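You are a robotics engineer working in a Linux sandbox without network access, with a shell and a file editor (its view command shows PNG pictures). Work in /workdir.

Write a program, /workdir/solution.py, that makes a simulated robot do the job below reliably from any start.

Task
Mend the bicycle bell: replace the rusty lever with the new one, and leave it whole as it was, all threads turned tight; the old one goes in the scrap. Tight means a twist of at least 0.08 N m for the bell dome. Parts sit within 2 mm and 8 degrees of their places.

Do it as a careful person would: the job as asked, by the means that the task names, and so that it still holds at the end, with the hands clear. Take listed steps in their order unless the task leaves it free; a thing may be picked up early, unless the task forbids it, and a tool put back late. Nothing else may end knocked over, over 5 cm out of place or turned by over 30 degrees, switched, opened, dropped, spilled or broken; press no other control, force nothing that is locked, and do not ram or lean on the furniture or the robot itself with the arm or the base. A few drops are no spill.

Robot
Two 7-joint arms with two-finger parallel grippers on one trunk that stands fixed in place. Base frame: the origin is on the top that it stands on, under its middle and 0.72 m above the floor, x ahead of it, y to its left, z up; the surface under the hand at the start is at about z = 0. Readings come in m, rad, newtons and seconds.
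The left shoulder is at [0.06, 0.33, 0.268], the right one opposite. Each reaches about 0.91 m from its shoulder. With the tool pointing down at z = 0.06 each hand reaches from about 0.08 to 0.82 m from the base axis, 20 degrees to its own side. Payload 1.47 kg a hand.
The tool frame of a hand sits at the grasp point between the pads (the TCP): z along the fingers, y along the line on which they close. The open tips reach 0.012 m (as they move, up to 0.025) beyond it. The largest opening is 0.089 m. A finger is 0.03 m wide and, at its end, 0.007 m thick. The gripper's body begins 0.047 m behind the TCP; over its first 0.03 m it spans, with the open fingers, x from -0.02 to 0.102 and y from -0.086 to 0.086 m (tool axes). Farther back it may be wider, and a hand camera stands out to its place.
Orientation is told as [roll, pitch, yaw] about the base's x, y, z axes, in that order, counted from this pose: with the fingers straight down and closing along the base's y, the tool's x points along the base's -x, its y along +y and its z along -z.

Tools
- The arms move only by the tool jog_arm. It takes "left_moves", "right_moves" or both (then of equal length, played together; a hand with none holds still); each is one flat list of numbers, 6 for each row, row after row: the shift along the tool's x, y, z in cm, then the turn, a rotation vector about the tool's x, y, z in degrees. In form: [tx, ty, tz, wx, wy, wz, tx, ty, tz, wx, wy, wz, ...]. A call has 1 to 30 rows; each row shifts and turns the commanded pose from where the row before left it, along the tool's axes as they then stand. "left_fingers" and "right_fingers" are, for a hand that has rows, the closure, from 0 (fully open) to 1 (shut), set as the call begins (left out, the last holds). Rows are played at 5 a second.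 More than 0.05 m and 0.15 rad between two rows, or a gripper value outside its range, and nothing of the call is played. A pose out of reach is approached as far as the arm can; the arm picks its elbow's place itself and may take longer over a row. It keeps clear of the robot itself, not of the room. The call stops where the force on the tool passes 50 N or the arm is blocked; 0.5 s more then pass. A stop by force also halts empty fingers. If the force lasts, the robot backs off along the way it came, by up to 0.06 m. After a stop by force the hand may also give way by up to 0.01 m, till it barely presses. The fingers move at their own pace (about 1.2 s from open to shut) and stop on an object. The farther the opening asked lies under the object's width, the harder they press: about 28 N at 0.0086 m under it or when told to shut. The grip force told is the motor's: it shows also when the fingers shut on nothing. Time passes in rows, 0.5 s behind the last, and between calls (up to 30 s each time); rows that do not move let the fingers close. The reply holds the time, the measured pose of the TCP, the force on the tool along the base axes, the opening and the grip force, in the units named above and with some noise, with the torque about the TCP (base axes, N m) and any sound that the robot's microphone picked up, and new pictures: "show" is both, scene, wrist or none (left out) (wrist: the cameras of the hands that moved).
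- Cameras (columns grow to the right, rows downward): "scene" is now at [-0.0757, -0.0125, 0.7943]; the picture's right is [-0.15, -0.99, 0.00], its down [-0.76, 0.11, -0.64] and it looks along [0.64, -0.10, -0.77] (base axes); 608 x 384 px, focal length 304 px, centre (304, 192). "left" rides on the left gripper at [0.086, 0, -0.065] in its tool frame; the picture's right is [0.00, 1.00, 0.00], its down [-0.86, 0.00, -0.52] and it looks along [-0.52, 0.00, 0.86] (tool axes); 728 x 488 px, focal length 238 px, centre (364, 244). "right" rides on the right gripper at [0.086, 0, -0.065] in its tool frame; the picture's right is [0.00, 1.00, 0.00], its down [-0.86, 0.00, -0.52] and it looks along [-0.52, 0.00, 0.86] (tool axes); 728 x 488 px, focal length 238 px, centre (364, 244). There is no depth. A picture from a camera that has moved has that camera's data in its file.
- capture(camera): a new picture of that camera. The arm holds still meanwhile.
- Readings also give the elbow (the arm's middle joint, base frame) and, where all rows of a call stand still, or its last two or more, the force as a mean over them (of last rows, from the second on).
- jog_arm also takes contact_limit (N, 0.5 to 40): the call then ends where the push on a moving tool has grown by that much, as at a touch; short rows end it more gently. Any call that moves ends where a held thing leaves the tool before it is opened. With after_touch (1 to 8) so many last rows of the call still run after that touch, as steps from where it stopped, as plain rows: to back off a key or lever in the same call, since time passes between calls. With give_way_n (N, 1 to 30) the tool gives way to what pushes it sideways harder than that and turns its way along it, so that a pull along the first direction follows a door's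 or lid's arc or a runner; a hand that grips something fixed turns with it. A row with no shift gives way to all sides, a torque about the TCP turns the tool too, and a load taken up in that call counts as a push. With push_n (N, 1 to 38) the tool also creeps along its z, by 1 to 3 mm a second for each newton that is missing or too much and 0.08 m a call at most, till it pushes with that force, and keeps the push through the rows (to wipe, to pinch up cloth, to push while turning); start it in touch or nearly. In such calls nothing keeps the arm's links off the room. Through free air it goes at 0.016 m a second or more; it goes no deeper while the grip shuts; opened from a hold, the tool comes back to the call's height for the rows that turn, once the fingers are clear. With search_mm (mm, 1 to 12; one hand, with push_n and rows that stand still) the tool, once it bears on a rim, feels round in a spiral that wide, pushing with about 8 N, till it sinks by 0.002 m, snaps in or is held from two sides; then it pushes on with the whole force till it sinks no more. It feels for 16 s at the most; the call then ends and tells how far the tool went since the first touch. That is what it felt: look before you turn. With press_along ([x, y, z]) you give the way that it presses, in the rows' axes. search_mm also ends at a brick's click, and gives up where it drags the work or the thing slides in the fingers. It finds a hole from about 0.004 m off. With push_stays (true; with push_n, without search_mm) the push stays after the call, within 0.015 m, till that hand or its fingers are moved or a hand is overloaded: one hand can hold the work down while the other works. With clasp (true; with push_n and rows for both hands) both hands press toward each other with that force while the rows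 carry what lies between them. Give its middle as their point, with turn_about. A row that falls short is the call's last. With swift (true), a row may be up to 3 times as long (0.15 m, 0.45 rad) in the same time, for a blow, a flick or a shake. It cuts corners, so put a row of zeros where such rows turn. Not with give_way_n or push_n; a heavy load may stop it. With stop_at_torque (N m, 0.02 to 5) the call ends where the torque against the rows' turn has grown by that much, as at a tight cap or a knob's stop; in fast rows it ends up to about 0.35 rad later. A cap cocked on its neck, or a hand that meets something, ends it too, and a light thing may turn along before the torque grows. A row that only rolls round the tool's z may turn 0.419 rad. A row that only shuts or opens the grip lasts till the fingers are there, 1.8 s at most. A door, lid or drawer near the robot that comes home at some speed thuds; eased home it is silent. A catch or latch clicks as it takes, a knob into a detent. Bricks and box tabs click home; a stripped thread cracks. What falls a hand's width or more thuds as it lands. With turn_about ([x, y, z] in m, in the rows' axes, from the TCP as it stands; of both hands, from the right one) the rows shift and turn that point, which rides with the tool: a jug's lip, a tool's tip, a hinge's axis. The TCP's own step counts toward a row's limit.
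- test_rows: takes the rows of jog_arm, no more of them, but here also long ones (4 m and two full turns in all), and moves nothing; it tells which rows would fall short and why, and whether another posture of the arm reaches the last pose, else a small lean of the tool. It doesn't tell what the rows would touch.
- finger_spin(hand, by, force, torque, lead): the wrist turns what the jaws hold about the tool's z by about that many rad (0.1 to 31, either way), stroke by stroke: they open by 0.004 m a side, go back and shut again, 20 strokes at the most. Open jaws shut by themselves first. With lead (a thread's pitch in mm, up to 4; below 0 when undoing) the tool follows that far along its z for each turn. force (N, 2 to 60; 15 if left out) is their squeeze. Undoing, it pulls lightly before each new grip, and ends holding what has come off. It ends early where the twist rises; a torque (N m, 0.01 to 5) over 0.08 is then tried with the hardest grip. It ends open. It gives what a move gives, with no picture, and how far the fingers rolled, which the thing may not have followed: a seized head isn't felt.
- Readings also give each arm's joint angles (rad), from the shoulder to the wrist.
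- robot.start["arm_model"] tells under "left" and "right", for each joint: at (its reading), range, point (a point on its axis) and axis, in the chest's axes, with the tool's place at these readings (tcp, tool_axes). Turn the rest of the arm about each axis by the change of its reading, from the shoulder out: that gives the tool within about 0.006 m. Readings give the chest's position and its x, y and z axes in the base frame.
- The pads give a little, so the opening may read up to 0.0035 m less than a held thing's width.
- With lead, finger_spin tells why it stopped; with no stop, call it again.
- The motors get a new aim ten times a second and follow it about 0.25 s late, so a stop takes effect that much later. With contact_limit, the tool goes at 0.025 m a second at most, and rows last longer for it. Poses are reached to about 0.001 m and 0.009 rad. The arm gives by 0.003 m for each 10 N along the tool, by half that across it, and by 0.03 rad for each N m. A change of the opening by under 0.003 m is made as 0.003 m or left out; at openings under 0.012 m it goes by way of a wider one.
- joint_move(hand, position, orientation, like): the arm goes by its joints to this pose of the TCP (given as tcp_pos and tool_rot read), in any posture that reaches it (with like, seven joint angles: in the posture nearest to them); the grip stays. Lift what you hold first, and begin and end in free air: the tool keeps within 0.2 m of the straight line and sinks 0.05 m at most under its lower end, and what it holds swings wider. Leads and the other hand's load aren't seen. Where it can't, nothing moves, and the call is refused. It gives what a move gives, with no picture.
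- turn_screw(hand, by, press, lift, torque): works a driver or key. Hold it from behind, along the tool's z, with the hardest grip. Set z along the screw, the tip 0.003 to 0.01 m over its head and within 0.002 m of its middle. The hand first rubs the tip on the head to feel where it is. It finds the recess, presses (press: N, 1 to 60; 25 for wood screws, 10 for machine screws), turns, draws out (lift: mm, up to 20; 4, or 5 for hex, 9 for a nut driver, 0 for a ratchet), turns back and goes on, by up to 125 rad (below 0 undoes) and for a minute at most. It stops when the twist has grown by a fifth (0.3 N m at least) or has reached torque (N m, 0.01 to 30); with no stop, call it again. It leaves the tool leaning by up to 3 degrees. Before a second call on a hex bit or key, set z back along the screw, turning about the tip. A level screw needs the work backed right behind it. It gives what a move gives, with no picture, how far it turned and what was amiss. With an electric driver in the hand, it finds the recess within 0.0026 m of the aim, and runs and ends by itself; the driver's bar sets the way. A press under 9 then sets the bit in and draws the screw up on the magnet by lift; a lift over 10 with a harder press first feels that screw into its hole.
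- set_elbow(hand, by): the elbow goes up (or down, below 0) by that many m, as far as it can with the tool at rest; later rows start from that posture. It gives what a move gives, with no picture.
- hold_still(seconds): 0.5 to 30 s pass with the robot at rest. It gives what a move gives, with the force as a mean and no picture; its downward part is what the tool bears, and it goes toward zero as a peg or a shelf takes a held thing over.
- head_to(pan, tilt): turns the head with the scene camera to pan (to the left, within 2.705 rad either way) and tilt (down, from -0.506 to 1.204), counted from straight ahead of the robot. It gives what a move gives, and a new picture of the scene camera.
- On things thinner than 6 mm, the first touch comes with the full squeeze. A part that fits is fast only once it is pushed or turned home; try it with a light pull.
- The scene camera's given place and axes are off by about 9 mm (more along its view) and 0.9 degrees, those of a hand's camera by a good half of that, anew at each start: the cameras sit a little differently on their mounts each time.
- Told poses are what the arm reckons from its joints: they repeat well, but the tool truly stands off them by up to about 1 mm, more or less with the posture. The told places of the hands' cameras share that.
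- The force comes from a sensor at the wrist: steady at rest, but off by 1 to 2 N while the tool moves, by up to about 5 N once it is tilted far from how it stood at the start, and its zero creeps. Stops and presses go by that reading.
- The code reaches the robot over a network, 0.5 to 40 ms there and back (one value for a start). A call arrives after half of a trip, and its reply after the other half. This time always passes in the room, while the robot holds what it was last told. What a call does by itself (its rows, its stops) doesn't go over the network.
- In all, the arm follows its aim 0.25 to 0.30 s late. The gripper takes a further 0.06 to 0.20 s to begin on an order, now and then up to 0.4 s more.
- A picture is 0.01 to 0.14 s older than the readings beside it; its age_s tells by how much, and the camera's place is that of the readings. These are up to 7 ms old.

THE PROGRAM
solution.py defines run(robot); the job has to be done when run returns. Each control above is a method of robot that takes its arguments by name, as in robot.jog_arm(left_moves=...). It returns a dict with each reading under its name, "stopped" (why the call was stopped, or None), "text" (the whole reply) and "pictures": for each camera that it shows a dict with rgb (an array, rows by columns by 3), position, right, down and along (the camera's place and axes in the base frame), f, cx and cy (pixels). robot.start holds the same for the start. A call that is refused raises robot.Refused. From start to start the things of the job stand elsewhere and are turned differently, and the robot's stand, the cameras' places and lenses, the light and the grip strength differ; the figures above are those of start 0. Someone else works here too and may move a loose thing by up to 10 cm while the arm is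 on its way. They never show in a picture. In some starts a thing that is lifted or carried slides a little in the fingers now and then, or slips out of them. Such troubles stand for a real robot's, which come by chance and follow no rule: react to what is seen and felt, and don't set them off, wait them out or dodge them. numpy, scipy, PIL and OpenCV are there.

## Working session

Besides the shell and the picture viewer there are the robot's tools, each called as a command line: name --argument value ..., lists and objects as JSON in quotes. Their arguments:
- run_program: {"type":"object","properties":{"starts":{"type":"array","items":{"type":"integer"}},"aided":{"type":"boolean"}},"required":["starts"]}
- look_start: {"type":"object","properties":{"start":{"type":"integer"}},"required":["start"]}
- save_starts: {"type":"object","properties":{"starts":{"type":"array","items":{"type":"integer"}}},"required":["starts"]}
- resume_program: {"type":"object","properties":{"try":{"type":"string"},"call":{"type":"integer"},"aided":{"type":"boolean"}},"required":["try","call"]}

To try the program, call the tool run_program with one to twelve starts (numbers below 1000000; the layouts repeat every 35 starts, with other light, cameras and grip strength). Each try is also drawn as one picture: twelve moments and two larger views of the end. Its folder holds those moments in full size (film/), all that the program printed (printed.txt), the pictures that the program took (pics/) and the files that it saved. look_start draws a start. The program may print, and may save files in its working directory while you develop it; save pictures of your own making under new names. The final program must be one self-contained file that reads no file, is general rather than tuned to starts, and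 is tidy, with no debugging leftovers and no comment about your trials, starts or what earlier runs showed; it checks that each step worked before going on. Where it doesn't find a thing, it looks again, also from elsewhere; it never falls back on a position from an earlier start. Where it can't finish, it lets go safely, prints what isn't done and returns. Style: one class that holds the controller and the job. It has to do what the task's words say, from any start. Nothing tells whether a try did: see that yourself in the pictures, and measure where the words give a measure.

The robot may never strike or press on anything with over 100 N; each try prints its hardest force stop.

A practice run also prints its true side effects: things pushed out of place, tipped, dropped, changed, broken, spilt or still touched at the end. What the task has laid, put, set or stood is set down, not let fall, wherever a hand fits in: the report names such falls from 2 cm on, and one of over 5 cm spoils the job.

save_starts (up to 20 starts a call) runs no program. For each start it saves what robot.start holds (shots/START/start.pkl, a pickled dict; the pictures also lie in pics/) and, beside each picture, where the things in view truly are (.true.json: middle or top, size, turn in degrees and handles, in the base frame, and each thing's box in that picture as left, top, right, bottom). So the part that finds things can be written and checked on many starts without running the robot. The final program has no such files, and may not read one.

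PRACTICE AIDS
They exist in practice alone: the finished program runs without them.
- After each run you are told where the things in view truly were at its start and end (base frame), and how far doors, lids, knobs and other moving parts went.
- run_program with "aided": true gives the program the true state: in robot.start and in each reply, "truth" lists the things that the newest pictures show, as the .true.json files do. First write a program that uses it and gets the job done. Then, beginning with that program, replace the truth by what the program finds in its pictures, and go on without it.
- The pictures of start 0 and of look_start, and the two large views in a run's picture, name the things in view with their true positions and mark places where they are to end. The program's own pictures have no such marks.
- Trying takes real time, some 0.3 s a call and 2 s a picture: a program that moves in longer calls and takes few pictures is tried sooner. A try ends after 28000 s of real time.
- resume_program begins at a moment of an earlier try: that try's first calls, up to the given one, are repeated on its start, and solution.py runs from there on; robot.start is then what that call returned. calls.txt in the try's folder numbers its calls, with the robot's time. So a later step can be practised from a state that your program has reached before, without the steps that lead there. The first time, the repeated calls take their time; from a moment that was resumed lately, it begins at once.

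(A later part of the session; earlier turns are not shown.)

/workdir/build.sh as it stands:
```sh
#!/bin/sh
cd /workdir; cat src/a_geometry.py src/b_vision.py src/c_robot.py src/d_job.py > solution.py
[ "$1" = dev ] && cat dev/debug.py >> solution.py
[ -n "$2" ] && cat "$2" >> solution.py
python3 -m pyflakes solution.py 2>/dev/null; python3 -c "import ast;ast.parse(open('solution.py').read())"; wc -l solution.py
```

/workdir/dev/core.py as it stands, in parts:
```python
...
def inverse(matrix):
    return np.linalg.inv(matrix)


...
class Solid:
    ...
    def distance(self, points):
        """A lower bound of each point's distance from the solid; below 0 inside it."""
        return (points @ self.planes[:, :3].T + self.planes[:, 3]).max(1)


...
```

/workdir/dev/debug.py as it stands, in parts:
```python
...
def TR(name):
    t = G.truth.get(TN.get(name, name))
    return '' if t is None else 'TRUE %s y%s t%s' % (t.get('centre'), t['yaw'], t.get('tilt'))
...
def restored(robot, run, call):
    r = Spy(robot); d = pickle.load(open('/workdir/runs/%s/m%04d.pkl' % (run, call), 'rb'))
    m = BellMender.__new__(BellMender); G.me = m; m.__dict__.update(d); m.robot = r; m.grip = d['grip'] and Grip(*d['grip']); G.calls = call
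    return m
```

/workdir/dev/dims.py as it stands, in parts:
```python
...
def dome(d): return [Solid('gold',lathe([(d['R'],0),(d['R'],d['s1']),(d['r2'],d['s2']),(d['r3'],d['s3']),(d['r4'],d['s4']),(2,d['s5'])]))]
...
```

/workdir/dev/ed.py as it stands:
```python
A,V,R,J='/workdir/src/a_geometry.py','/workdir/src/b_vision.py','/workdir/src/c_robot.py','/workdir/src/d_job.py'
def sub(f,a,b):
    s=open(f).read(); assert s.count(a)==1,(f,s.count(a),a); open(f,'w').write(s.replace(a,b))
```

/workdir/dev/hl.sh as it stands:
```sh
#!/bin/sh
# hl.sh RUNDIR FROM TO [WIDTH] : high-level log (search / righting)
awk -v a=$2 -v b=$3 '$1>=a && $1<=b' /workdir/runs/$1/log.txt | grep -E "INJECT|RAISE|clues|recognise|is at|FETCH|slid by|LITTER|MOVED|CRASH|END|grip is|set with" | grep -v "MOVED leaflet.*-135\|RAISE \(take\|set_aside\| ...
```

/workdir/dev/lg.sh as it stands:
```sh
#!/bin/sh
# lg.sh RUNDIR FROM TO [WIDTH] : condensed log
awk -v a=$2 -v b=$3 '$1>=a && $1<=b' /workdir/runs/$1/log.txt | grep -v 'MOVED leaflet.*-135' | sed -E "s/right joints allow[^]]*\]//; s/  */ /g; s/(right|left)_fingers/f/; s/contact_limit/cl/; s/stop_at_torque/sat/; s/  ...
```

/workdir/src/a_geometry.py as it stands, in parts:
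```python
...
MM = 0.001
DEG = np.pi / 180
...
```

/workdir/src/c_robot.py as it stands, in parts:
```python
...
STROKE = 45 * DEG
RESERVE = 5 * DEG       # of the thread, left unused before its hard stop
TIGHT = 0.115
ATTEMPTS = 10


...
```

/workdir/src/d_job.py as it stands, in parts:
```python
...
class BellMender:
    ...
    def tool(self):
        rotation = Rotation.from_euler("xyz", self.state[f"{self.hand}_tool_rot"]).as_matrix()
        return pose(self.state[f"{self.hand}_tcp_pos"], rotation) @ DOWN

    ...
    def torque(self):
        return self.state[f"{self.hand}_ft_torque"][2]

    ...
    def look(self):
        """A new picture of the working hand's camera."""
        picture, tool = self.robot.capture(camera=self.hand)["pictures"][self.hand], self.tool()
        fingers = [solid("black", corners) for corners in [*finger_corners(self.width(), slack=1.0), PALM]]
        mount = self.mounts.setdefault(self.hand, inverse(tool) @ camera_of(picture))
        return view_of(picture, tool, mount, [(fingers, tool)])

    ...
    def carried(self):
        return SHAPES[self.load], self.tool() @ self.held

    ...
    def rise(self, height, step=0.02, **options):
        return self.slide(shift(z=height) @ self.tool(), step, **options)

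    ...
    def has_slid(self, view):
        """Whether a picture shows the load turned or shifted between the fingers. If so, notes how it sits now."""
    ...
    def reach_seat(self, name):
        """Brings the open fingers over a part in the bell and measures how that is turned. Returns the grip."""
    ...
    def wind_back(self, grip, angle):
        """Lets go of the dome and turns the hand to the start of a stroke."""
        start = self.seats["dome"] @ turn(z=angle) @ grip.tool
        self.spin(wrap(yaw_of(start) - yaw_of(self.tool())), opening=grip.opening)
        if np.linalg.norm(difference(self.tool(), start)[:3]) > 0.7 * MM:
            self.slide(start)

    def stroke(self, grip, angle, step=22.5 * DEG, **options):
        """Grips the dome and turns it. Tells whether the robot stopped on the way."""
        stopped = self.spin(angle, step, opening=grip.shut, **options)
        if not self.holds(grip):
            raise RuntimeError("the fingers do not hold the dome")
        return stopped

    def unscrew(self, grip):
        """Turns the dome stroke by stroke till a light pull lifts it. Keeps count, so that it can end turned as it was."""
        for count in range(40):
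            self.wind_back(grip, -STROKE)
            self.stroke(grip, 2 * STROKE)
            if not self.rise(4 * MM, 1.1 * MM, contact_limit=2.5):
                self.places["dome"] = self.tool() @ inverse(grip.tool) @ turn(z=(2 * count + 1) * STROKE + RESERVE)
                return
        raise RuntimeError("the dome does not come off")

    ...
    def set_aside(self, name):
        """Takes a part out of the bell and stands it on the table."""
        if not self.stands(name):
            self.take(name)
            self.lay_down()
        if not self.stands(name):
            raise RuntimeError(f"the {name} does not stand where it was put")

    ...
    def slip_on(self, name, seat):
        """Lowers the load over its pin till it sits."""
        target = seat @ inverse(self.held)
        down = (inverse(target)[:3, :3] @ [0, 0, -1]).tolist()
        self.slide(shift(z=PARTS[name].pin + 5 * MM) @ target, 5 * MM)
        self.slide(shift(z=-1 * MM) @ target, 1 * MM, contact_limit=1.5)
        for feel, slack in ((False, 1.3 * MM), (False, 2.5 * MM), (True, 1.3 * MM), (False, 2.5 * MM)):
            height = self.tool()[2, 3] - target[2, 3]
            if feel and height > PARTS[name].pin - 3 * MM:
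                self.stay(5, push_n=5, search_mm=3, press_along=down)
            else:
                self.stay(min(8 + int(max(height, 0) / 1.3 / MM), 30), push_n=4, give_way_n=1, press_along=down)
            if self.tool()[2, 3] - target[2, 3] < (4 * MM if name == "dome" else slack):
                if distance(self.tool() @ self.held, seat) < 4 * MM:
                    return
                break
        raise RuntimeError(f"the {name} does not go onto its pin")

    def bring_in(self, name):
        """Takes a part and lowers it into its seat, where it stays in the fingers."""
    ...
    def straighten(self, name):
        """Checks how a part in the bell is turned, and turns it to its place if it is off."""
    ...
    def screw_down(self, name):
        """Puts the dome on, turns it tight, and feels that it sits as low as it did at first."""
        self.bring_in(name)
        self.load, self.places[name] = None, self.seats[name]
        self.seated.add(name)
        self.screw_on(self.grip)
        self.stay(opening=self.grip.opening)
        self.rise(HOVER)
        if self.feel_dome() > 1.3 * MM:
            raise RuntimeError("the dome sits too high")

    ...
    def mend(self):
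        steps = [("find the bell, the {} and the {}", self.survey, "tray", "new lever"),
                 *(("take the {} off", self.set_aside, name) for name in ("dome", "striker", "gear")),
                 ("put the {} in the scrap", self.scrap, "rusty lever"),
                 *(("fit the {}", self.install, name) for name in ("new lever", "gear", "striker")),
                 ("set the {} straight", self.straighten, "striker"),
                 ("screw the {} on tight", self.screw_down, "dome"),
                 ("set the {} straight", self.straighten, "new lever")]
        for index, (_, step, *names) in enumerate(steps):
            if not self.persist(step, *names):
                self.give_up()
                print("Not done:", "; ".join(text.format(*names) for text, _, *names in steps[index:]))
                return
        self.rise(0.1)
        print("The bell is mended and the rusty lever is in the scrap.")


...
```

```bash
cd /workdir; python3 - <<'E'
exec(open('/workdir/dev/ed.py').read())
sub(J,'''        """Turns the dome stroke by stroke till a light pull lifts it. Keeps count, so that it can end turned as it was."""
''','''        """Turns the dome stroke by stroke till a light pull lifts it. If it has caught, it is run in a little first.

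        The strokes are counted, so that it can end turned as it was.
        """
''')
sub(J,'''            if not self.rise(4 * MM, 1.1 * MM, contact_limit=2.5):
''','''            if abs(self.torque()) > CAUGHT:
                self.wind_back(grip, STROKE)
                self.stroke(grip, -STROKE, 7.5 * DEG, stop_at_torque=0.06)
            elif not self.rise(4 * MM, 1.1 * MM, contact_limit=2.5):
''')
sub(R,"TIGHT = 0.115\n","TIGHT = 0.115\nCAUGHT = 0.2\n")
E
n=$(grep "does not go onto" runs/036_start53/log.txt | head -1 | awk '{print $1}'); sh dev/lg.sh 036_start53 $((n-13)) $((n+3)) 200 | grep -v "^ *[0-9]* [0-9.]* ~" | grep -v "look v"; grep -h "SLIP_ON dome" -A6 runs/036_start{51,52,54}/log.txt | cut -c1-190
```

```text
 215 308.5 . r 1 {f: 0.24} (558.7 -179.7 55.2 y-132.2 t0.1) F [0. 0.3 -0.2] Tz 0.02 w68.0 
 216 310.3 . r 6 {cl: 4} (560.0 -180.0 25.8 y-131.7 t0.1) F [-0.2 0.1 0.4] Tz 0.01 w68.0 
 217 311.7 . r 1 {f: 0.47} (560.3 -180.1 25.9 y-131.7 t0.1) F [-0.1 0.5 0.8] Tz 0.02 w56.3 
 218 312.9 . r 3 (559.5 -180.1 71.4 y-131.7 t0.1) F [0.1 0.3 -0.1] Tz 0.01 w56.3 TRUE [0.559, -0.18, 0.058] y-54.0 t0
 218 312.9 -> pick True
 219 312.9 MEASURE_LOAD
 219 312.9 HAS_SLID
 219 312.9 fit dome v34 share 0.96 (559.5 -180.0 47.0 y-131.9 t0.6) moved [-0.7 -0.1 0.7 0.0 0.6 -0.0] TRUE [0.559, -0.18, 0.058] y-54.0 t0
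 219 312.9 fit dome v34 share 0.96 (559.5 -180.0 46.9 y-131.9 t0.5) moved [-1.4 -0.1 0.7 0.0 7.5 -0.0] TRUE [0.559, -0.18, 0.058] y-54.0 t0
 219 312.9 fit dome v34 share 0.96 (559.6 -179.9 47.0 y-131.9 t0.6) moved [0.1 -0.1 0.7 0.1 -6.4 0.0] TRUE [0.559, -0.18, 0.058] y-54.0 t0
 219 312.9 -> has_slid False
 219 312.9 fit dome v34 share 0.93 (559.3 -180.2 46.6 y-131.9 t0.0) moved [-0.3 -0.1 0.3 0.0 -0.0 -0.0] TRUE [0.559, -0.18, 0.058] y-54.0 t0
 219 312.9 fit dome v34 share 0.93 (559.3 -180.2 46.7 y-131.9 t0.0) moved [2.6 -0.1 0.4 0.0 0.0 -0.0] TRUE [0.559, -0.18, 0.058] y-54.0 t0
 219 312.9 fit dome v34 share 0.93 (559.3 -180.2 46.6 y-131.9 t0.1) moved [-3.3 -0.1 0.3 0.0 -0.1 -0.0] TRUE [0.559, -0.18, 0.058] y-54.0 t0
 219 312.9 held vs grip [0.3 -0.1 0.1 0.0 -0.1 -0.3]
 221 315.6 . r 8 (551.1 -69.3 131.4 y-110.2 t0.4) F [0. 0.1 0.1] Tz 0.01 w56.3 TRUE [0.55, -0.069, 0.118] y-33.0 t0
 222 315.6 MEASURE_LOAD
 222 315.6 HAS_SLID
 222 315.6 fit dome v35 share 0.94 (551.2 -69.0 107.2 y-110.5 t0.5) moved [-0.6 -0.1 0.6 -0.3 0.8 -0.1] TRUE [0.55, -0.069, 0.118] y-33.0 t0
 222 315.6 fit dome v35 share 0.94 (551.2 -69.1 107.2 y-110.5 t0.4) moved [-1.4 -0.1 0.6 -0.3 7.7 -0.0] TRUE [0.55, -0.069, 0.118] y-33.0 t0
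 222 315.6 fit dome v35 share 0.95 (551.2 -69.0 107.2 y-110.5 t0.6) moved [0.1 -0.1 0.6 -0.3 -6.1 -0.1] TRUE [0.55, -0.069, 0.118] y-33.0 t0
 222 315.6 -> has_slid False
 222 315.6 fit dome v35 share 0.93 (551.1 -69.4 106.9 y-110.5 t0.3) moved [-0.3 -0.1 0.2 -0.1 0.2 -0.0] TRUE [0.55, -0.069, 0.118] y-33.0 t0
 222 315.6 fit dome v35 share 0.93 (551.1 -69.4 106.9 y-110.4 t0.3) moved [2.7 -0.1 0.3 -0.2 0.2 0.0] TRUE [0.55, -0.069, 0.118] y-33.0 t0
 222 315.6 fit dome v35 share 0.92 (551.1 -69.4 106.9 y-110.5 t0.3) moved [-3.2 -0.1 0.2 -0.1 0.2 -0.0] TRUE [0.55, -0.069, 0.118] y-33.0 t0
 222 315.6 held vs grip [0.0 -0.2 0.3 -0.1 0.1 -0.3]
 222 315.6 fit base v35 share 0.94 (550.7 -70.5 0.8 y-0.5 t0.0) moved [-0.2 -0.2 0.0 0.0 0.0 0.0] 
 222 315.6 SLIP_ON dome
 223 317.8 . r 5 (550.4 -70.8 107.5 y-110.2 t0.3) F [0.2 0.7 -0.1] Tz 0.01 w56.0 TRUE [0.549, -0.071, 0.091] y-35.0 t0
 224 319.4 . r 12 {cl: 1.5} (550.9 -70.4 102.9 y-110.2 t0.2) F [0.9 0.7 -0.6] Tz 0.02 w56.0 STOP 6  TRUE [0.55, -0.07, 0.086] y-35.0 t0
 225 322.4 . r 12 {push_n: 4, give_way_n: 1} (551.0 -70.3 102.9 y-110.3 t0.3) F [0.2 -0.2 3.3] Tz 0.01 w56.0 TRUE [0.55, -0.07, 0.086] y-35.0 t0
 226 325.4 . r 12 {push_n: 4, give_way_n: 1} (551.0 -70.3 102.9 y-110.3 t0.3) F [0.1 -0.2 3.5] Tz 0.01 w56.0 TRUE [0.55, -0.07, 0.086] y-35.0 t0
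 227 325.4 MOVED striker [0.55, -0.07, 0.075] 0.0 0 -> [0.55, -0.07, 0.075] 19.0 0
 227 342.2 . r 5 {push_n: 5, search_mm: 3} (546.5 -66.5 104.0 y-109.7 t2.3) F [-1.4 4.2 3.5] Tz 0.05 w56.0 the right tool went since the first touch: [-0.0047, 0.0039, 0.0013] TRUE [0.545, -0.066, 0.0
 228 345.4 . r 13 {push_n: 4, give_way_n: 1} (546.5 -66.4 103.9 y-110.0 t2.3) F [-0.4 1.2 3.8] Tz 0.03 w56.0 TRUE [0.545, -0.066, 0.088] y-35.0 t2
 228 345.4 RAISE slip_on the dome does not go onto its pin
 228 345.4 RAISE screw_down the dome does not go onto its pin
 228 345.4 RECOVER dome
 229 345.4 MOVED striker [0.55, -0.07, 0.075] 19.0 0 -> [0.55, -0.07, 0.075] 14.0 0
 229 347.6 . r 8 {cl: 10} (546.5 -66.8 137.3 y-110.0 t2.4) F [-0.1 0.2 0.1] Tz 0.01 w56.0 TRUE [0.545, -0.066, 0.121] y-35.0 t2
 229 347.6 LAY_DOWN
 229 347.6 REACH_SPOT
 231 349.8 . r 8 (560.1 -180.0 60.7 y-121.4 t0.3) F [-0.2 0.3 0.] Tz 0.02 w56.0 TRUE [0.559, -0.18, 0.045] y-46.0 t1
 222  306.6   SLIP_ON dome
 223  308.5      . r jog_a 5  (549.7 -68.9 107.4 y-109.8 t0.2) F [-0.3 -0.1 -0.4] Tz 0.01 w57.6 el 29  TRUE [0.55, -0.07, 0.095] y6.0 t0
 224  311.1      . r jog_a 13 {'contact_limit': 1.5} (550.1 -69.0 99.2 y-110.3 t0.2) F [ 0.4  0.3 -2.6] Tz 0.0 w57.1 el 30 stopped in row 10 (right hand): F changed by as much as was asked; 
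 225  313.6      . r jog_a 10 {'push_n': 4, 'give_way_n': 1} (550.2 -68.9 99.1 y-110.2 t0.2) F [-1.5 -0.5  4.9] Tz 0.02 w57.1 el 30  TRUE [0.55, -0.07, 0.086] y1.0 t0
 225  313.6    seat error [-0.8 -0.3 2.9 -0.3 0.2 -0.1]
 225  313.6   SCREW_ON
 226  315.7      . r jog_a 3 {'right_fingers': 0.24} (548.7 -69.8 95.1 y-65.1 t0.4) F [-0.1 -0.1 -0.1] Tz -0.01 w68.4 el 14  
--
 267  367.1   SLIP_ON dome
 268  369.3      . r jog_a 5  (550.6 -70.2 106.0 y-109.2 t0.1) F [ 0.3 -0.2 -0.1] Tz 0.01 w57.6 el 24  TRUE [0.551, -0.07, 0.094] y6.0 t0
 269  371.8      . r jog_a 12 {'contact_limit': 1.5} (549.9 -69.5 98.0 y-109.7 t0.3) F [-0.1  0.   0.5] Tz 0.02 w57.6 el 25 stopped in row 10 (right hand): F changed by as much as was asked;
 270  374.3      . r jog_a 10 {'push_n': 4, 'give_way_n': 1} (549.9 -69.5 98.0 y-109.7 t0.4) F [-2.3 -1.3  6.1] Tz 0.02 w57.6 el 24  TRUE [0.55, -0.07, 0.086] y5.0 t0
 270  374.3    seat error [-0.2 -0.3 2.9 0.1 -0.0 -0.3]
 270  374.3   SCREW_ON
 271  376.1      . r jog_a 3 {'right_fingers': 0.24} (549.7 -69.8 95.4 y-64.5 t0.4) F [0.4 0.  0.1] Tz 0.02 w68.0 el 40  
--
 226  320.5   SLIP_ON dome
 227  322.6      . r jog_a 5  (549.1 -70.6 105.1 y-110.7 t0.7) F [ 0.  -0.2  0.5] Tz 0.0 w56.4 el 29  TRUE [0.55, -0.07, 0.093] y-33.0 t1
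 228  325.1      . r jog_a 12 {'contact_limit': 1.5} (549.4 -70.7 98.0 y-110.7 t0.8) F [-0.1 -0.4  0.8] Tz 0.01 w56.0 el 29 stopped in row 10 (right hand): F changed by as much as was asked;
 229  327.7      . r jog_a 10 {'push_n': 4, 'give_way_n': 1} (549.4 -70.7 97.9 y-110.7 t0.8) F [-0.1 -1.   3.2] Tz 0.0 w56.0 el 29  TRUE [0.55, -0.07, 0.086] y-35.0 t0
 229  327.7    seat error [-0.4 -0.1 3.0 0.1 0.1 -0.1]
 229  327.7   SCREW_ON
 230  329.2      . r jog_a 3 {'right_fingers': 0.24} (549.3 -71.7 96.9 y-65.0 t0.6) F [0.3 0.  0. ] Tz 0.01 w67.6 el 44  
```

```bash
cd /workdir; n=$(grep " UNSCREW" runs/036_start54/log.txt | head -1 | awk '{print $1}'); sh dev/lg.sh 036_start54 $n $((n+10)) 130 | grep -v "look v"; grep "bell dome\|TRUE" runs/036_start54/log.txt | awk '$1>80 && $1<100' | cut -c1-230 | head -5;  for s in 42 84; do echo == $s; sh dev/hl.sh 036_start$s 0 999 170 | grep -v "^[0-9]* clues \(tray\|new lever\)" | grep -v "MOVED bell dome.* 0 -> .* 0$"; done
```

```text
 46 78.3 . r 1 {f: 0.47} (549.3 -71.2 95.3 y-110.4 t0.1) F [2. -0.6 0.4] Tz 0.01 w57.3 
 46 78.3 UNSCREW
 47 79.9 . r 3 {f: 0.24} (549.4 -71.1 95.3 y-155.5 t0.0) F [0.1 -0.3 0.1] Tz 0.0 w68.5 
 48 80.6 . r 1 (549.2 -70.9 95.0 y-155.2 t0.1) F [-0.2 -0.1 0.] Tz -0.01 w68.5 
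 49 82.8 . r 5 {f: 0.47} (550.0 -70.7 96.5 y-64.8 t0.3) F [1.5 -2.4 2.8] Tz -0.02 w57.5 
 50 83.7 . r 4 {cl: 2.5} (550.0 -70.7 96.5 y-64.8 t0.2) F [3.1 -0.5 0.5] Tz -0.02 w57.5 STOP 2  
 51 85.7 . r 5 {f: 0.24} (549.5 -70.8 96.2 y-155.8 t0.2) F [-0.2 0.1 0.4] Tz -0.01 w68.0 
 52 88.0 . r 5 {f: 0.47} (550.0 -70.7 96.7 y-65.6 t0.2) F [3.1 -0.2 0.4] Tz -0.02 w57.5 
 53 89.0 . r 4 {cl: 2.5} (550.0 -70.6 96.7 y-65.5 t0.2) F [3. -0.1 0.2] Tz 0.01 w57.5 STOP 3  
 54 91.1 . r 5 {f: 0.24} (548.7 -70.0 97.1 y-155.7 t0.1) F [0.2 -0.1 0.5] Tz 0.01 w67.6 
 55 91.8 . r 1 (549.2 -71.3 95.1 y-155.1 t0.1) F [-0.2 0.2 0.2] Tz -0.01 w67.6 
 56 94.0 . r 5 {f: 0.47} (549.8 -70.3 95.5 y-65.2 t0.3) F [1. 2.7 -0.1] Tz -0.02 w57.5 
  93  150.8      . r jog_a 8 {'contact_limit': 10} (549.5 -70.4 135.3 y-65.3 t0.2) F [-0.3  0.  -0.2] Tz -0.02 w57.5 el 38  TRUE [0.55, -0.07, 0.125] y2.0 t0
  95  153.0       . r jog_a 8  (479.5 20.5 58.8 y-53.5 t0.3) F [-0.1  0.2  0.1] Tz 0.0 w57.5 el 54  TRUE [0.48, 0.021, 0.048] y14.0 t1
  96  153.0       fit dome v9 share 0.92 (479.4 20.5 36.0 y-93.5 t0.2) moved [-0.0 0.0 2.1 0.2 -0.0 -0.0]  TRUE [0.48, 0.021, 0.048] y14.0 t1
  96  153.0       fit dome v9 share 0.91 (479.4 20.4 36.0 y-93.5 t0.2) moved [-0.4 -0.3 2.1 -4.3 5.3 -0.0]  TRUE [0.48, 0.021, 0.048] y14.0 t1
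  96  153.0       fit dome v9 share 0.69 (479.6 20.2 33.9 y-93.5 t3.1) moved [0.9 0.8 0.1 2.4 -3.2 0.0]  TRUE [0.48, 0.021, 0.048] y14.0 t1
== 42
93 slid by [0 0 2 0 0 -0] TRUE [0.54,0.039,0.048] y14 t0
149 MOVED rusty lever [0.809,-0.06,0.023] -7 25 -> [0.813,-0.059,0.011] -10 0
156 MOVED new lever [0.587,-0.165,0.007] 2 0 -> [0.633,-0.142,0.007] 20 0
157 MOVED new lever [0.633,-0.142,0.007] 20 0 -> [0.668,-0.125,0.007] 30 0
158 RAISE close_on the fingers did not get hold of the new lever
180 recognise [22,23,24,25] 0.00 None
211 recognise [30,31,32,33] 0.88 (660 -115 -0 y-80 t0)
211 is at (660 -115 -0 y-80 t0) tilt 0 mid (666 -123 6 y0 t0) False TRUE [0.668,-0.125,0.007] y30 t0
331 END real 545 s cpu 41
== 84
114 LITTERED
133 LITTERED
136 LITTERED
164 FETCH new lever
226 MOVED striker [0.38,-0,0.009] -113 0 -> [0.349,-0.408,0.016] -114 155
227 MOVED striker [0.349,-0.408,0.016] -114 155 -> [0.325,-0.417,0.005] -109 84
228 RAISE close_on the fingers did not get hold of the striker
250 recognise [35,36,37,38] 0.85 (333 -420 4 y-109 t83)
250 is at (333 -420 4 y-109 t83) tilt 84 mid (321 -415 5 y0 t0) False TRUE [0.325,-0.417,0.005] y-109 t84
250 FETCH striker
262 RAISE reach_spot the striker slipped out of the fingers
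284 clues striker 0.64(336 -135 17 y30 t0) 0.44(277 -226 2 y-60 t38) 0.25(289 -346 2 y-120 t38) TRUE [0.336,-0.134,0.123] y9 t52
299 recognise [44,45,46,47] 0.90 (338 -133 17 y33 t0)
299 is at (338 -133 17 y33 t0) tilt 180 mid (338 -133 8 y0 t0) False TRUE [0.336,-0.134,0.123] y9 t52
299 FETCH striker
306 MOVED striker [0.336,-0.134,0.123] 9 52 -> [0.339,-0.134,0.009] 33 180
316 MOVED striker [0.258,-0.018,0.026] -33 108 -> [0.278,-0.029,0.009] -35 180
334 recognise [50,51,52,53] 0.90 (277 -30 17 y144 t0)
334 is at (277 -30 17 y-35 t0) tilt 180 mid (277 -30 8 y0 t0) False TRUE [0.278,-0.03,0.009] y-35 t180
334 FETCH striker
351 MOVED striker [0.256,-0.017,0.026] -31 69 -> [0.239,-0.008,0.009] -18 42
353 MOVED striker [0.239,-0.008,0.009] -19 41 -> [0.241,-0.002,0.005] -7 84
369 recognise [56,57,58,59] 0.84 (239 -11 4 y172 t83)
369 is at (239 -11 4 y172 t83) tilt 84 mid (241 -1 5 y0 t0) False TRUE [0.241,-0.002,0.005] y-7 t84
369 FETCH striker
389 MOVED striker [0.442,-0.517,0.015] -27 1 -> [0.442,-0.517,0.009] -26 0
483 END real 780 s cpu 61
```

```bash
cd /workdir; python3 - <<'E'
exec(open('/workdir/dev/ed.py').read())
sub(J,'''            if self.tool()[2, 3] - target[2, 3] < (4 * MM if name == "dome" else slack):
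                if distance(self.tool() @ self.held, seat) < 4 * MM:
''','''            slack = 4 * MM if name == "dome" else slack
            if self.tool()[2, 3] - target[2, 3] > slack and self.has_slid(self.look()):
                target = seat @ inverse(self.held)
            if self.carried()[1][2, 3] - seat[2, 3] < slack:
                if distance(self.carried()[1], seat) < 4 * MM:
''')
sub(J,'''        """Puts the dome on, turns it tight, and feels that it sits as low as it did at first."""
        self.bring_in(name)
''','''        """Checks the works, puts the dome on, turns it tight, and feels that it sits as low as it did at first."""
        self.set_aside(name)
        self.straighten("new lever")
        self.straighten("striker")
        self.bring_in(name)
''')
sub(J,'''                 ("set the {} straight", self.straighten, "striker"),
''','')
E
sed -n '/def slip_on/,/def bring_in/p' src/d_job.py; ls runs/036_start51/m*.pkl | tail -1
cat > dev/x_open.py <<'E'

def run(robot):
    m = restored(robot, '036_start51', 278); m.state = robot.start
    m.set_aside('dome'); m.reach_seat('striker')
    for n in ('striker', 'gear', 'new lever'): print(n, TR(n))
E
./build.sh dev dev/x_open.py
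```

```text
    def slip_on(self, name, seat):
        """Lowers the load over its pin till it sits."""
        target = seat @ inverse(self.held)
        down = (inverse(target)[:3, :3] @ [0, 0, -1]).tolist()
        self.slide(shift(z=PARTS[name].pin + 5 * MM) @ target, 5 * MM)
        self.slide(shift(z=-1 * MM) @ target, 1 * MM, contact_limit=1.5)
        for feel, slack in ((False, 1.3 * MM), (False, 2.5 * MM), (True, 1.3 * MM), (False, 2.5 * MM)):
            height = self.tool()[2, 3] - target[2, 3]
            if feel and height > PARTS[name].pin - 3 * MM:
                self.stay(5, push_n=5, search_mm=3, press_along=down)
            else:
                self.stay(min(8 + int(max(height, 0) / 1.3 / MM), 30), push_n=4, give_way_n=1, press_along=down)
            slack = 4 * MM if name == "dome" else slack
            if self.tool()[2, 3] - target[2, 3] > slack and self.has_slid(self.look()):
                target = seat @ inverse(self.held)
            if self.carried()[1][2, 3] - seat[2, 3] < slack:
                if distance(self.carried()[1], seat) < 4 * MM:
                    return
                break
        raise RuntimeError(f"the {name} does not go onto its pin")

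    def bring_in(self, name):
runs/036_start51/m0278.pkl
1730 solution.py
```

resume_program --try "036_start51" --call 279 --aided true

```text
start 51: the program ran to its end; ended at 511 s after 66 calls; force stops 0; side effects: none; picture: runs/038_start51/film.png
truly, at the start (base frame, m): new lever middle [0.299, 0.052, 0.007], turned -108.0 degrees; bell dome middle [0.55, -0.07, 0.084], turned 0.0 degrees; rusty lever middle [0.544, -0.098, 0.073], turned 0.0 degrees; bikebell scrap top [0.81, -0.06, 0.004], turned 0.0 degrees; leaflet middle [0.652, 0.216, 0.133], turned -10.0 degrees; leaflet middle [0.45, 0.551, 0.133], turned 180.0 degrees
truly, at the end (base frame, m): new lever middle [0.545, -0.098, 0.073], turned 0.0 degrees; double gear middle [0.565, -0.074, 0.072], turned 3.0 degrees; striker middle [0.55, -0.071, 0.075], turned 1.0 degrees; bell dome middle [0.541, 0.039, 0.013], turned 20.0 degrees; rusty lever middle [0.813, -0.059, 0.011], turned -11.0 degrees; leaflet middle [0.652, 0.216, 0.133], turned -10.0 degrees; scrap middle [0.81, -0.06, 0.012], turned 0.0 degrees
striker TRUE [0.55, -0.071, 0.075] y1.0 t0
gear TRUE [0.565, -0.074, 0.072] y3.0 t0
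new lever TRUE [0.545, -0.098, 0.073] y0.0 t0
```

```bash
cd /workdir; grep -n "MOVED leaflet" runs/036_start62/log.txt | grep -v "\-135" | cut -c1-140 | head; grep "place leaflet" runs/036_start62/log.txt; n=$(grep "MOVED leaflet" runs/036_start62/log.txt | grep -v "\-135" | head -1 | awk '{print $1}'); sh dev/lg.sh 036_start62 $((n-8)) $((n+3)) 150 | grep -v " fit \|look v"
```

```text
  41   64.6   place leaflet (212.3 238.0 0.4 y43.6 t0.0) TRUE [0.212, 0.237, 0.133] y43.0 t0
 0 0.0 SURVEY tray new lever
 0 0.0 FIND_BELL
 0 0.0 USE left
 1 2.1 . r 2 (549.5 -330.2 360.0 y-0.1 t0.1) F [0. 0. 0.2] Tz 0.0 w88.8 
 2 6.3 . r joint 0 (170.0 -565.4 449.9 y114.8 t0.2) F [0.1 0.2 -0.1] Tz 0.0 w88.8 
 3 7.1 . l 1 (349.4 303.9 359.7 y0.1 t0.0) F [0.1 -0.1 -0.2] Tz 0.0 w88.8 
```

View /workdir/runs/036_start62/film.png

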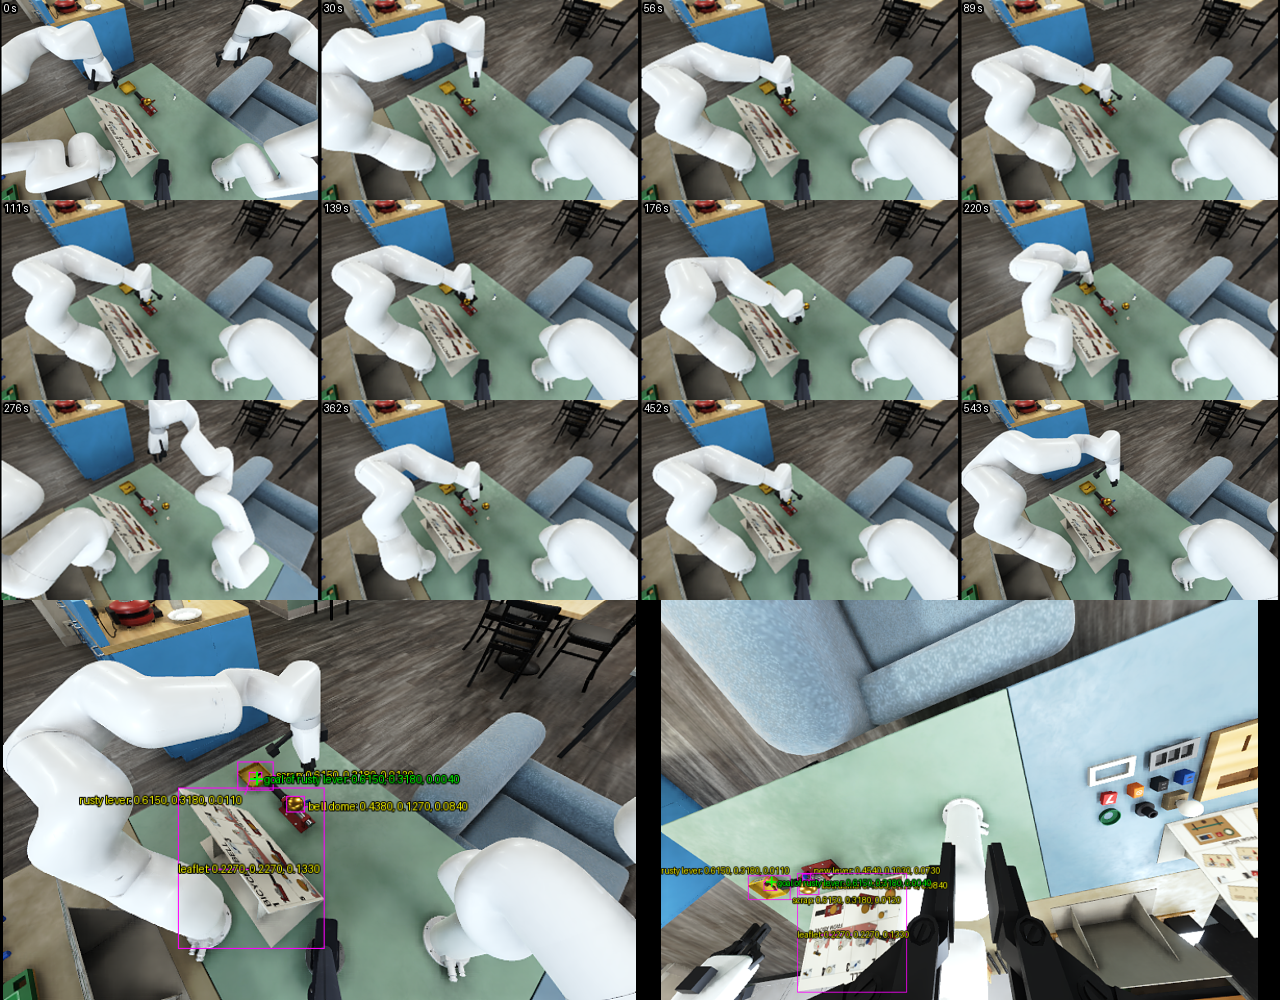

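```bash
cd /workdir; ./build.sh dev
```

```text
1725 solution.py
```

run_program --starts '[47,38,39,45,57,58,59,60,63,65,66,67]' --aided true

```text
start 47: the program ran to its end; ended at 571 s after 369 calls; force stops 0; side effects: none; picture: runs/039_start47/film.png
truly, at the start (base frame, m): new lever middle [0.379, 0.0, 0.007], turned 48.0 degrees; bell dome middle [0.55, -0.07, 0.084], turned 0.0 degrees; rusty lever middle [0.544, -0.098, 0.073], turned 0.0 degrees; bikebell scrap top [0.81, -0.06, 0.004], turned 0.0 degrees; leaflet middle [0.64, 0.242, 0.133], turned -4.0 degrees
truly, at the end (base frame, m): new lever middle [0.544, -0.098, 0.073], turned 0.0 degrees; bell dome middle [0.55, -0.07, 0.084], turned -24.0 degrees; rusty lever middle [0.812, -0.059, 0.011], turned -11.0 degrees; bikebell scrap top [0.809, -0.06, 0.004], turned 0.0 degrees; scrap middle [0.809, -0.06, 0.012], turned 0.0 degrees; leaflet middle [0.64, 0.242, 0.133], turned -4.0 degrees
Mishap: the gear slipped out of the fingers.
The bell is mended and the rusty lever is in the scrap.

start 38: the program ran to its end; ended at 418 s after 273 calls; force stops 0; side effects: none; picture: runs/039_start38/film.png
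truly, at the start (base frame, m): new lever middle [0.344, -0.134, 0.007], turned -54.0 degrees; bell dome middle [0.28, -0.3, 0.084], turned -90.0 degrees; rusty lever middle [0.252, -0.294, 0.073], turned -90.0 degrees; bikebell scrap top [0.29, -0.56, 0.004], turned -90.0 degrees; leaflet middle [0.573, -0.303, 0.133], turned -82.0 degrees; scrap middle [0.29, -0.56, 0.012], turned -90.0 degrees
truly, at the end (base frame, m): new lever middle [0.252, -0.294, 0.073], turned -90.0 degrees; bell dome middle [0.28, -0.3, 0.084], turned -87.0 degrees; rusty lever middle [0.289, -0.559, 0.011], turned -151.0 degrees; bikebell scrap top [0.29, -0.56, 0.004], turned -90.0 degrees; leaflet middle [0.573, -0.303, 0.133], turned -82.0 degrees; scrap middle [0.29, -0.56, 0.012], turned -90.0 degrees
The bell is mended and the rusty lever is in the scrap.

start 39: the program ran to its end; ended at 462 s after 308 calls; force stops 0; side effects: none; picture: runs/039_start39/film.png
truly, at the start (base frame, m): new lever middle [0.282, -0.171, 0.007], turned -70.0 degrees; bell dome middle [0.28, -0.3, 0.084], turned -90.0 degrees; rusty lever middle [0.252, -0.294, 0.073], turned -90.0 degrees; bikebell scrap top [0.29, -0.56, 0.004], turned -90.0 degrees; scrap middle [0.29, -0.56, 0.012], turned -90.0 degrees; leaflet middle [0.515, -0.215, 0.133], turned -92.0 degrees
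truly, at the end (base frame, m): new lever middle [0.252, -0.294, 0.073], turned -92.0 degrees; bell dome middle [0.28, -0.3, 0.084], turned -56.0 degrees; rusty lever middle [0.288, -0.559, 0.011], turned -150.0 degrees; bikebell scrap top [0.29, -0.56, 0.004], turned -90.0 degrees; leaflet middle [0.515, -0.215, 0.133], turned -92.0 degrees; scrap middle [0.29, -0.56, 0.012], turned -90.0 degrees
Mishap: the dome is not where it was.
The bell is mended and the rusty lever is in the scrap.

start 45: the program ran to its end; ended at 417 s after 281 calls; force stops 0; side effects: none; picture: runs/039_start45/film.png
truly, at the start (base frame, m): new lever middle [0.522, 0.028, 0.007], turned -62.0 degrees; bell dome middle [0.55, -0.07, 0.084], turned 0.0 degrees; rusty lever middle [0.544, -0.098, 0.073], turned 0.0 degrees; bikebell scrap top [0.81, -0.06, 0.004], turned 0.0 degrees; leaflet middle [0.638, 0.235, 0.133], turned -7.0 degrees
truly, at the end (base frame, m): new lever middle [0.544, -0.098, 0.073], turned 0.0 degrees; bell dome middle [0.55, -0.07, 0.084], turned -22.0 degrees; rusty lever middle [0.812, -0.06, 0.011], turned -12.0 degrees; bikebell scrap top [0.81, -0.06, 0.004], turned 0.0 degrees; scrap middle [0.81, -0.06, 0.012], turned 0.0 degrees; leaflet middle [0.638, 0.235, 0.133], turned -7.0 degrees
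The bell is mended and the rusty lever is in the scrap.

start 57: the program ran to its end; ended at 544 s after 355 calls; force stops 0; side effects: none; picture: runs/039_start57/film.png
truly, at the start (base frame, m): new lever middle [0.443, -0.161, 0.007], turned -71.0 degrees; bell dome middle [0.55, -0.07, 0.084], turned 0.0 degrees; rusty lever middle [0.544, -0.098, 0.073], turned 0.0 degrees; bikebell scrap top [0.81, -0.06, 0.004], turned 0.0 degrees; leaflet middle [0.641, 0.157, 0.133], turned -2.0 degrees
truly, at the end (base frame, m): new lever middle [0.544, -0.098, 0.073], turned 0.0 degrees; bell dome middle [0.55, -0.07, 0.084], turned 3.0 degrees; rusty lever middle [0.812, -0.058, 0.011], turned -11.0 degrees; bikebell scrap top [0.81, -0.06, 0.004], turned 0.0 degrees; leaflet middle [0.641, 0.157, 0.133], turned -2.0 degrees; scrap middle [0.81, -0.06, 0.012], turned 0.0 degrees
Mishap: the new lever does not go onto its pin.
Mishap: the fingers did not get hold of the new lever.
The bell is mended and the rusty lever is in the scrap.

start 58: the program ran to its end; ended at 421 s after 276 calls; force stops 0; side effects: none; picture: runs/039_start58/film.png
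truly, at the start (base frame, m): new lever middle [0.399, 0.014, 0.007], turned 9.0 degrees; bell dome middle [0.55, -0.07, 0.084], turned 0.0 degrees; rusty lever middle [0.544, -0.098, 0.073], turned 0.0 degrees; bikebell scrap top [0.81, -0.06, 0.004], turned 0.0 degrees; leaflet middle [0.585, 0.235, 0.133], turned -13.0 degrees
truly, at the end (base frame, m): new lever middle [0.544, -0.098, 0.073], turned -1.0 degrees; bell dome middle [0.55, -0.07, 0.084], turned 6.0 degrees; rusty lever middle [0.814, -0.06, 0.011], turned -9.0 degrees; bikebell scrap top [0.81, -0.06, 0.004], turned 0.0 degrees; scrap middle [0.81, -0.06, 0.012], turned 0.0 degrees; leaflet middle [0.585, 0.235, 0.133], turned -13.0 degrees
The bell is mended and the rusty lever is in the scrap.

start 59: the program ran to its end; ended at 418 s after 276 calls; force stops 0; side effects: none; picture: runs/039_start59/film.png
truly, at the start (base frame, m): new lever middle [0.21, -0.127, 0.007], turned -32.0 degrees; bell dome middle [0.28, -0.3, 0.084], turned -90.0 degrees; bikebell scrap top [0.29, -0.56, 0.004], turned -90.0 degrees; leaflet middle [0.54, -0.296, 0.133], turned -107.0 degrees; scrap middle [0.29, -0.56, 0.012], turned -90.0 degrees
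truly, at the end (base frame, m): new lever middle [0.252, -0.294, 0.073], turned -90.0 degrees; bell dome middle [0.28, -0.3, 0.084], turned -86.0 degrees; rusty lever middle [0.288, -0.559, 0.011], turned -151.0 degrees; bikebell scrap top [0.29, -0.56, 0.004], turned -90.0 degrees; leaflet middle [0.54, -0.296, 0.133], turned -107.0 degrees; scrap middle [0.29, -0.56, 0.012], turned -90.0 degrees
The bell is mended and the rusty lever is in the scrap.

start 60: the program ran to its end; ended at 446 s after 283 calls; force stops 0; side effects: none; picture: runs/039_start60/film.png
truly, at the start (base frame, m): new lever middle [0.256, -0.154, 0.007], turned 54.0 degrees; bell dome middle [0.28, -0.3, 0.084], turned -90.0 degrees; rusty lever middle [0.252, -0.294, 0.073], turned -90.0 degrees; bikebell scrap top [0.29, -0.56, 0.004], turned -90.0 degrees; scrap middle [0.29, -0.56, 0.012], turned -90.0 degrees; leaflet middle [0.53, -0.313, 0.133], turned -111.0 degrees
truly, at the end (base frame, m): new lever middle [0.252, -0.294, 0.073], turned -89.0 degrees; bell dome middle [0.28, -0.3, 0.084], turned -88.0 degrees; rusty lever middle [0.288, -0.559, 0.011], turned -151.0 degrees; bikebell scrap top [0.29, -0.56, 0.004], turned -90.0 degrees; leaflet middle [0.53, -0.313, 0.133], turned -111.0 degrees; scrap middle [0.29, -0.56, 0.012], turned -90.0 degrees
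The bell is mended and the rusty lever is in the scrap.

start 63: the program ran to its end; ended at 493 s after 321 calls; force stops 0; side effects: none; picture: runs/039_start63/film.png
truly, at the start (base frame, m): new lever middle [0.528, 0.041, 0.007], turned -2.0 degrees; bell dome middle [0.55, -0.07, 0.084], turned 0.0 degrees; rusty lever middle [0.544, -0.098, 0.073], turned 0.0 degrees; bikebell scrap top [0.81, -0.06, 0.004], turned 0.0 degrees; leaflet middle [0.644, 0.225, 0.133], turned 2.0 degrees
truly, at the end (base frame, m): new lever middle [0.544, -0.098, 0.073], turned 0.0 degrees; bell dome middle [0.55, -0.07, 0.084], turned -27.0 degrees; rusty lever middle [0.813, -0.059, 0.011], turned -12.0 degrees; bikebell scrap top [0.81, -0.06, 0.004], turned 0.0 degrees; scrap middle [0.81, -0.06, 0.012], turned 0.0 degrees; leaflet middle [0.644, 0.225, 0.133], turned 2.0 degrees
Mishap: the striker does not go onto its pin.
The bell is mended and the rusty lever is in the scrap.

start 65: the program ran to its end; ended at 545 s after 350 calls; force stops 0; side effects: none; picture: runs/039_start65/film.png
truly, at the start (base frame, m): new lever middle [0.367, -0.168, 0.007], turned 162.0 degrees; bell dome middle [0.28, -0.3, 0.084], turned -90.0 degrees; bikebell scrap top [0.29, -0.56, 0.004], turned -90.0 degrees; leaflet middle [0.558, -0.267, 0.133], turned -76.0 degrees; scrap middle [0.29, -0.56, 0.012], turned -90.0 degrees
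truly, at the end (base frame, m): new lever middle [0.252, -0.294, 0.073], turned -90.0 degrees; bell dome middle [0.28, -0.3, 0.084], turned -88.0 degrees; rusty lever middle [0.289, -0.56, 0.011], turned -151.0 degrees; bikebell scrap top [0.29, -0.56, 0.004], turned -90.0 degrees; leaflet middle [0.558, -0.267, 0.133], turned -76.0 degrees; scrap middle [0.29, -0.56, 0.012], turned -90.0 degrees
Mishap: the fingers did not get hold of the new lever.
The bell is mended and the rusty lever is in the scrap.

start 66: the program ran to its end; ended at 476 s after 313 calls; force stops 0; side effects: none; picture: runs/039_start66/film.png
truly, at the start (base frame, m): new lever middle [0.404, -0.084, 0.007], turned 21.0 degrees; bell dome middle [0.55, -0.07, 0.084], turned 0.0 degrees; rusty lever middle [0.544, -0.098, 0.073], turned 0.0 degrees; bikebell scrap top [0.81, -0.06, 0.004], turned 0.0 degrees; leaflet middle [0.685, 0.211, 0.133], turned -9.0 degrees
truly, at the end (base frame, m): new lever middle [0.544, -0.098, 0.073], turned -2.0 degrees; bell dome middle [0.55, -0.07, 0.084], turned 7.0 degrees; rusty lever middle [0.813, -0.058, 0.011], turned -11.0 degrees; bikebell scrap top [0.81, -0.06, 0.004], turned 0.0 degrees; scrap middle [0.81, -0.06, 0.012], turned 0.0 degrees; leaflet middle [0.685, 0.211, 0.133], turned -9.0 degrees
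Mishap: the fingers did not get hold of the new lever.
The bell is mended and the rusty lever is in the scrap.

start 67: the program ran to its end; ended at 528 s after 353 calls; force stops 0; side effects: none; picture: runs/039_start67/film.png
truly, at the start (base frame, m): new lever middle [0.5, -0.234, 0.007], turned 48.0 degrees; bell dome middle [0.55, -0.07, 0.084], turned 0.0 degrees; rusty lever middle [0.544, -0.098, 0.073], turned 0.0 degrees; bikebell scrap top [0.81, -0.06, 0.004], turned 0.0 degrees; leaflet middle [0.67, 0.236, 0.133], turned 13.0 degrees
truly, at the end (base frame, m): new lever middle [0.545, -0.098, 0.073], turned 3.0 degrees; bell dome middle [0.55, -0.07, 0.084], turned 3.0 degrees; rusty lever middle [0.813, -0.059, 0.011], turned -10.0 degrees; bikebell scrap top [0.81, -0.06, 0.004], turned 0.0 degrees; scrap middle [0.81, -0.06, 0.012], turned 0.0 degrees; leaflet middle [0.67, 0.236, 0.133], turned 13.0 degrees
Mishap: the fingers did not get hold of the new lever.
The bell is mended and the rusty lever is in the scrap.
```

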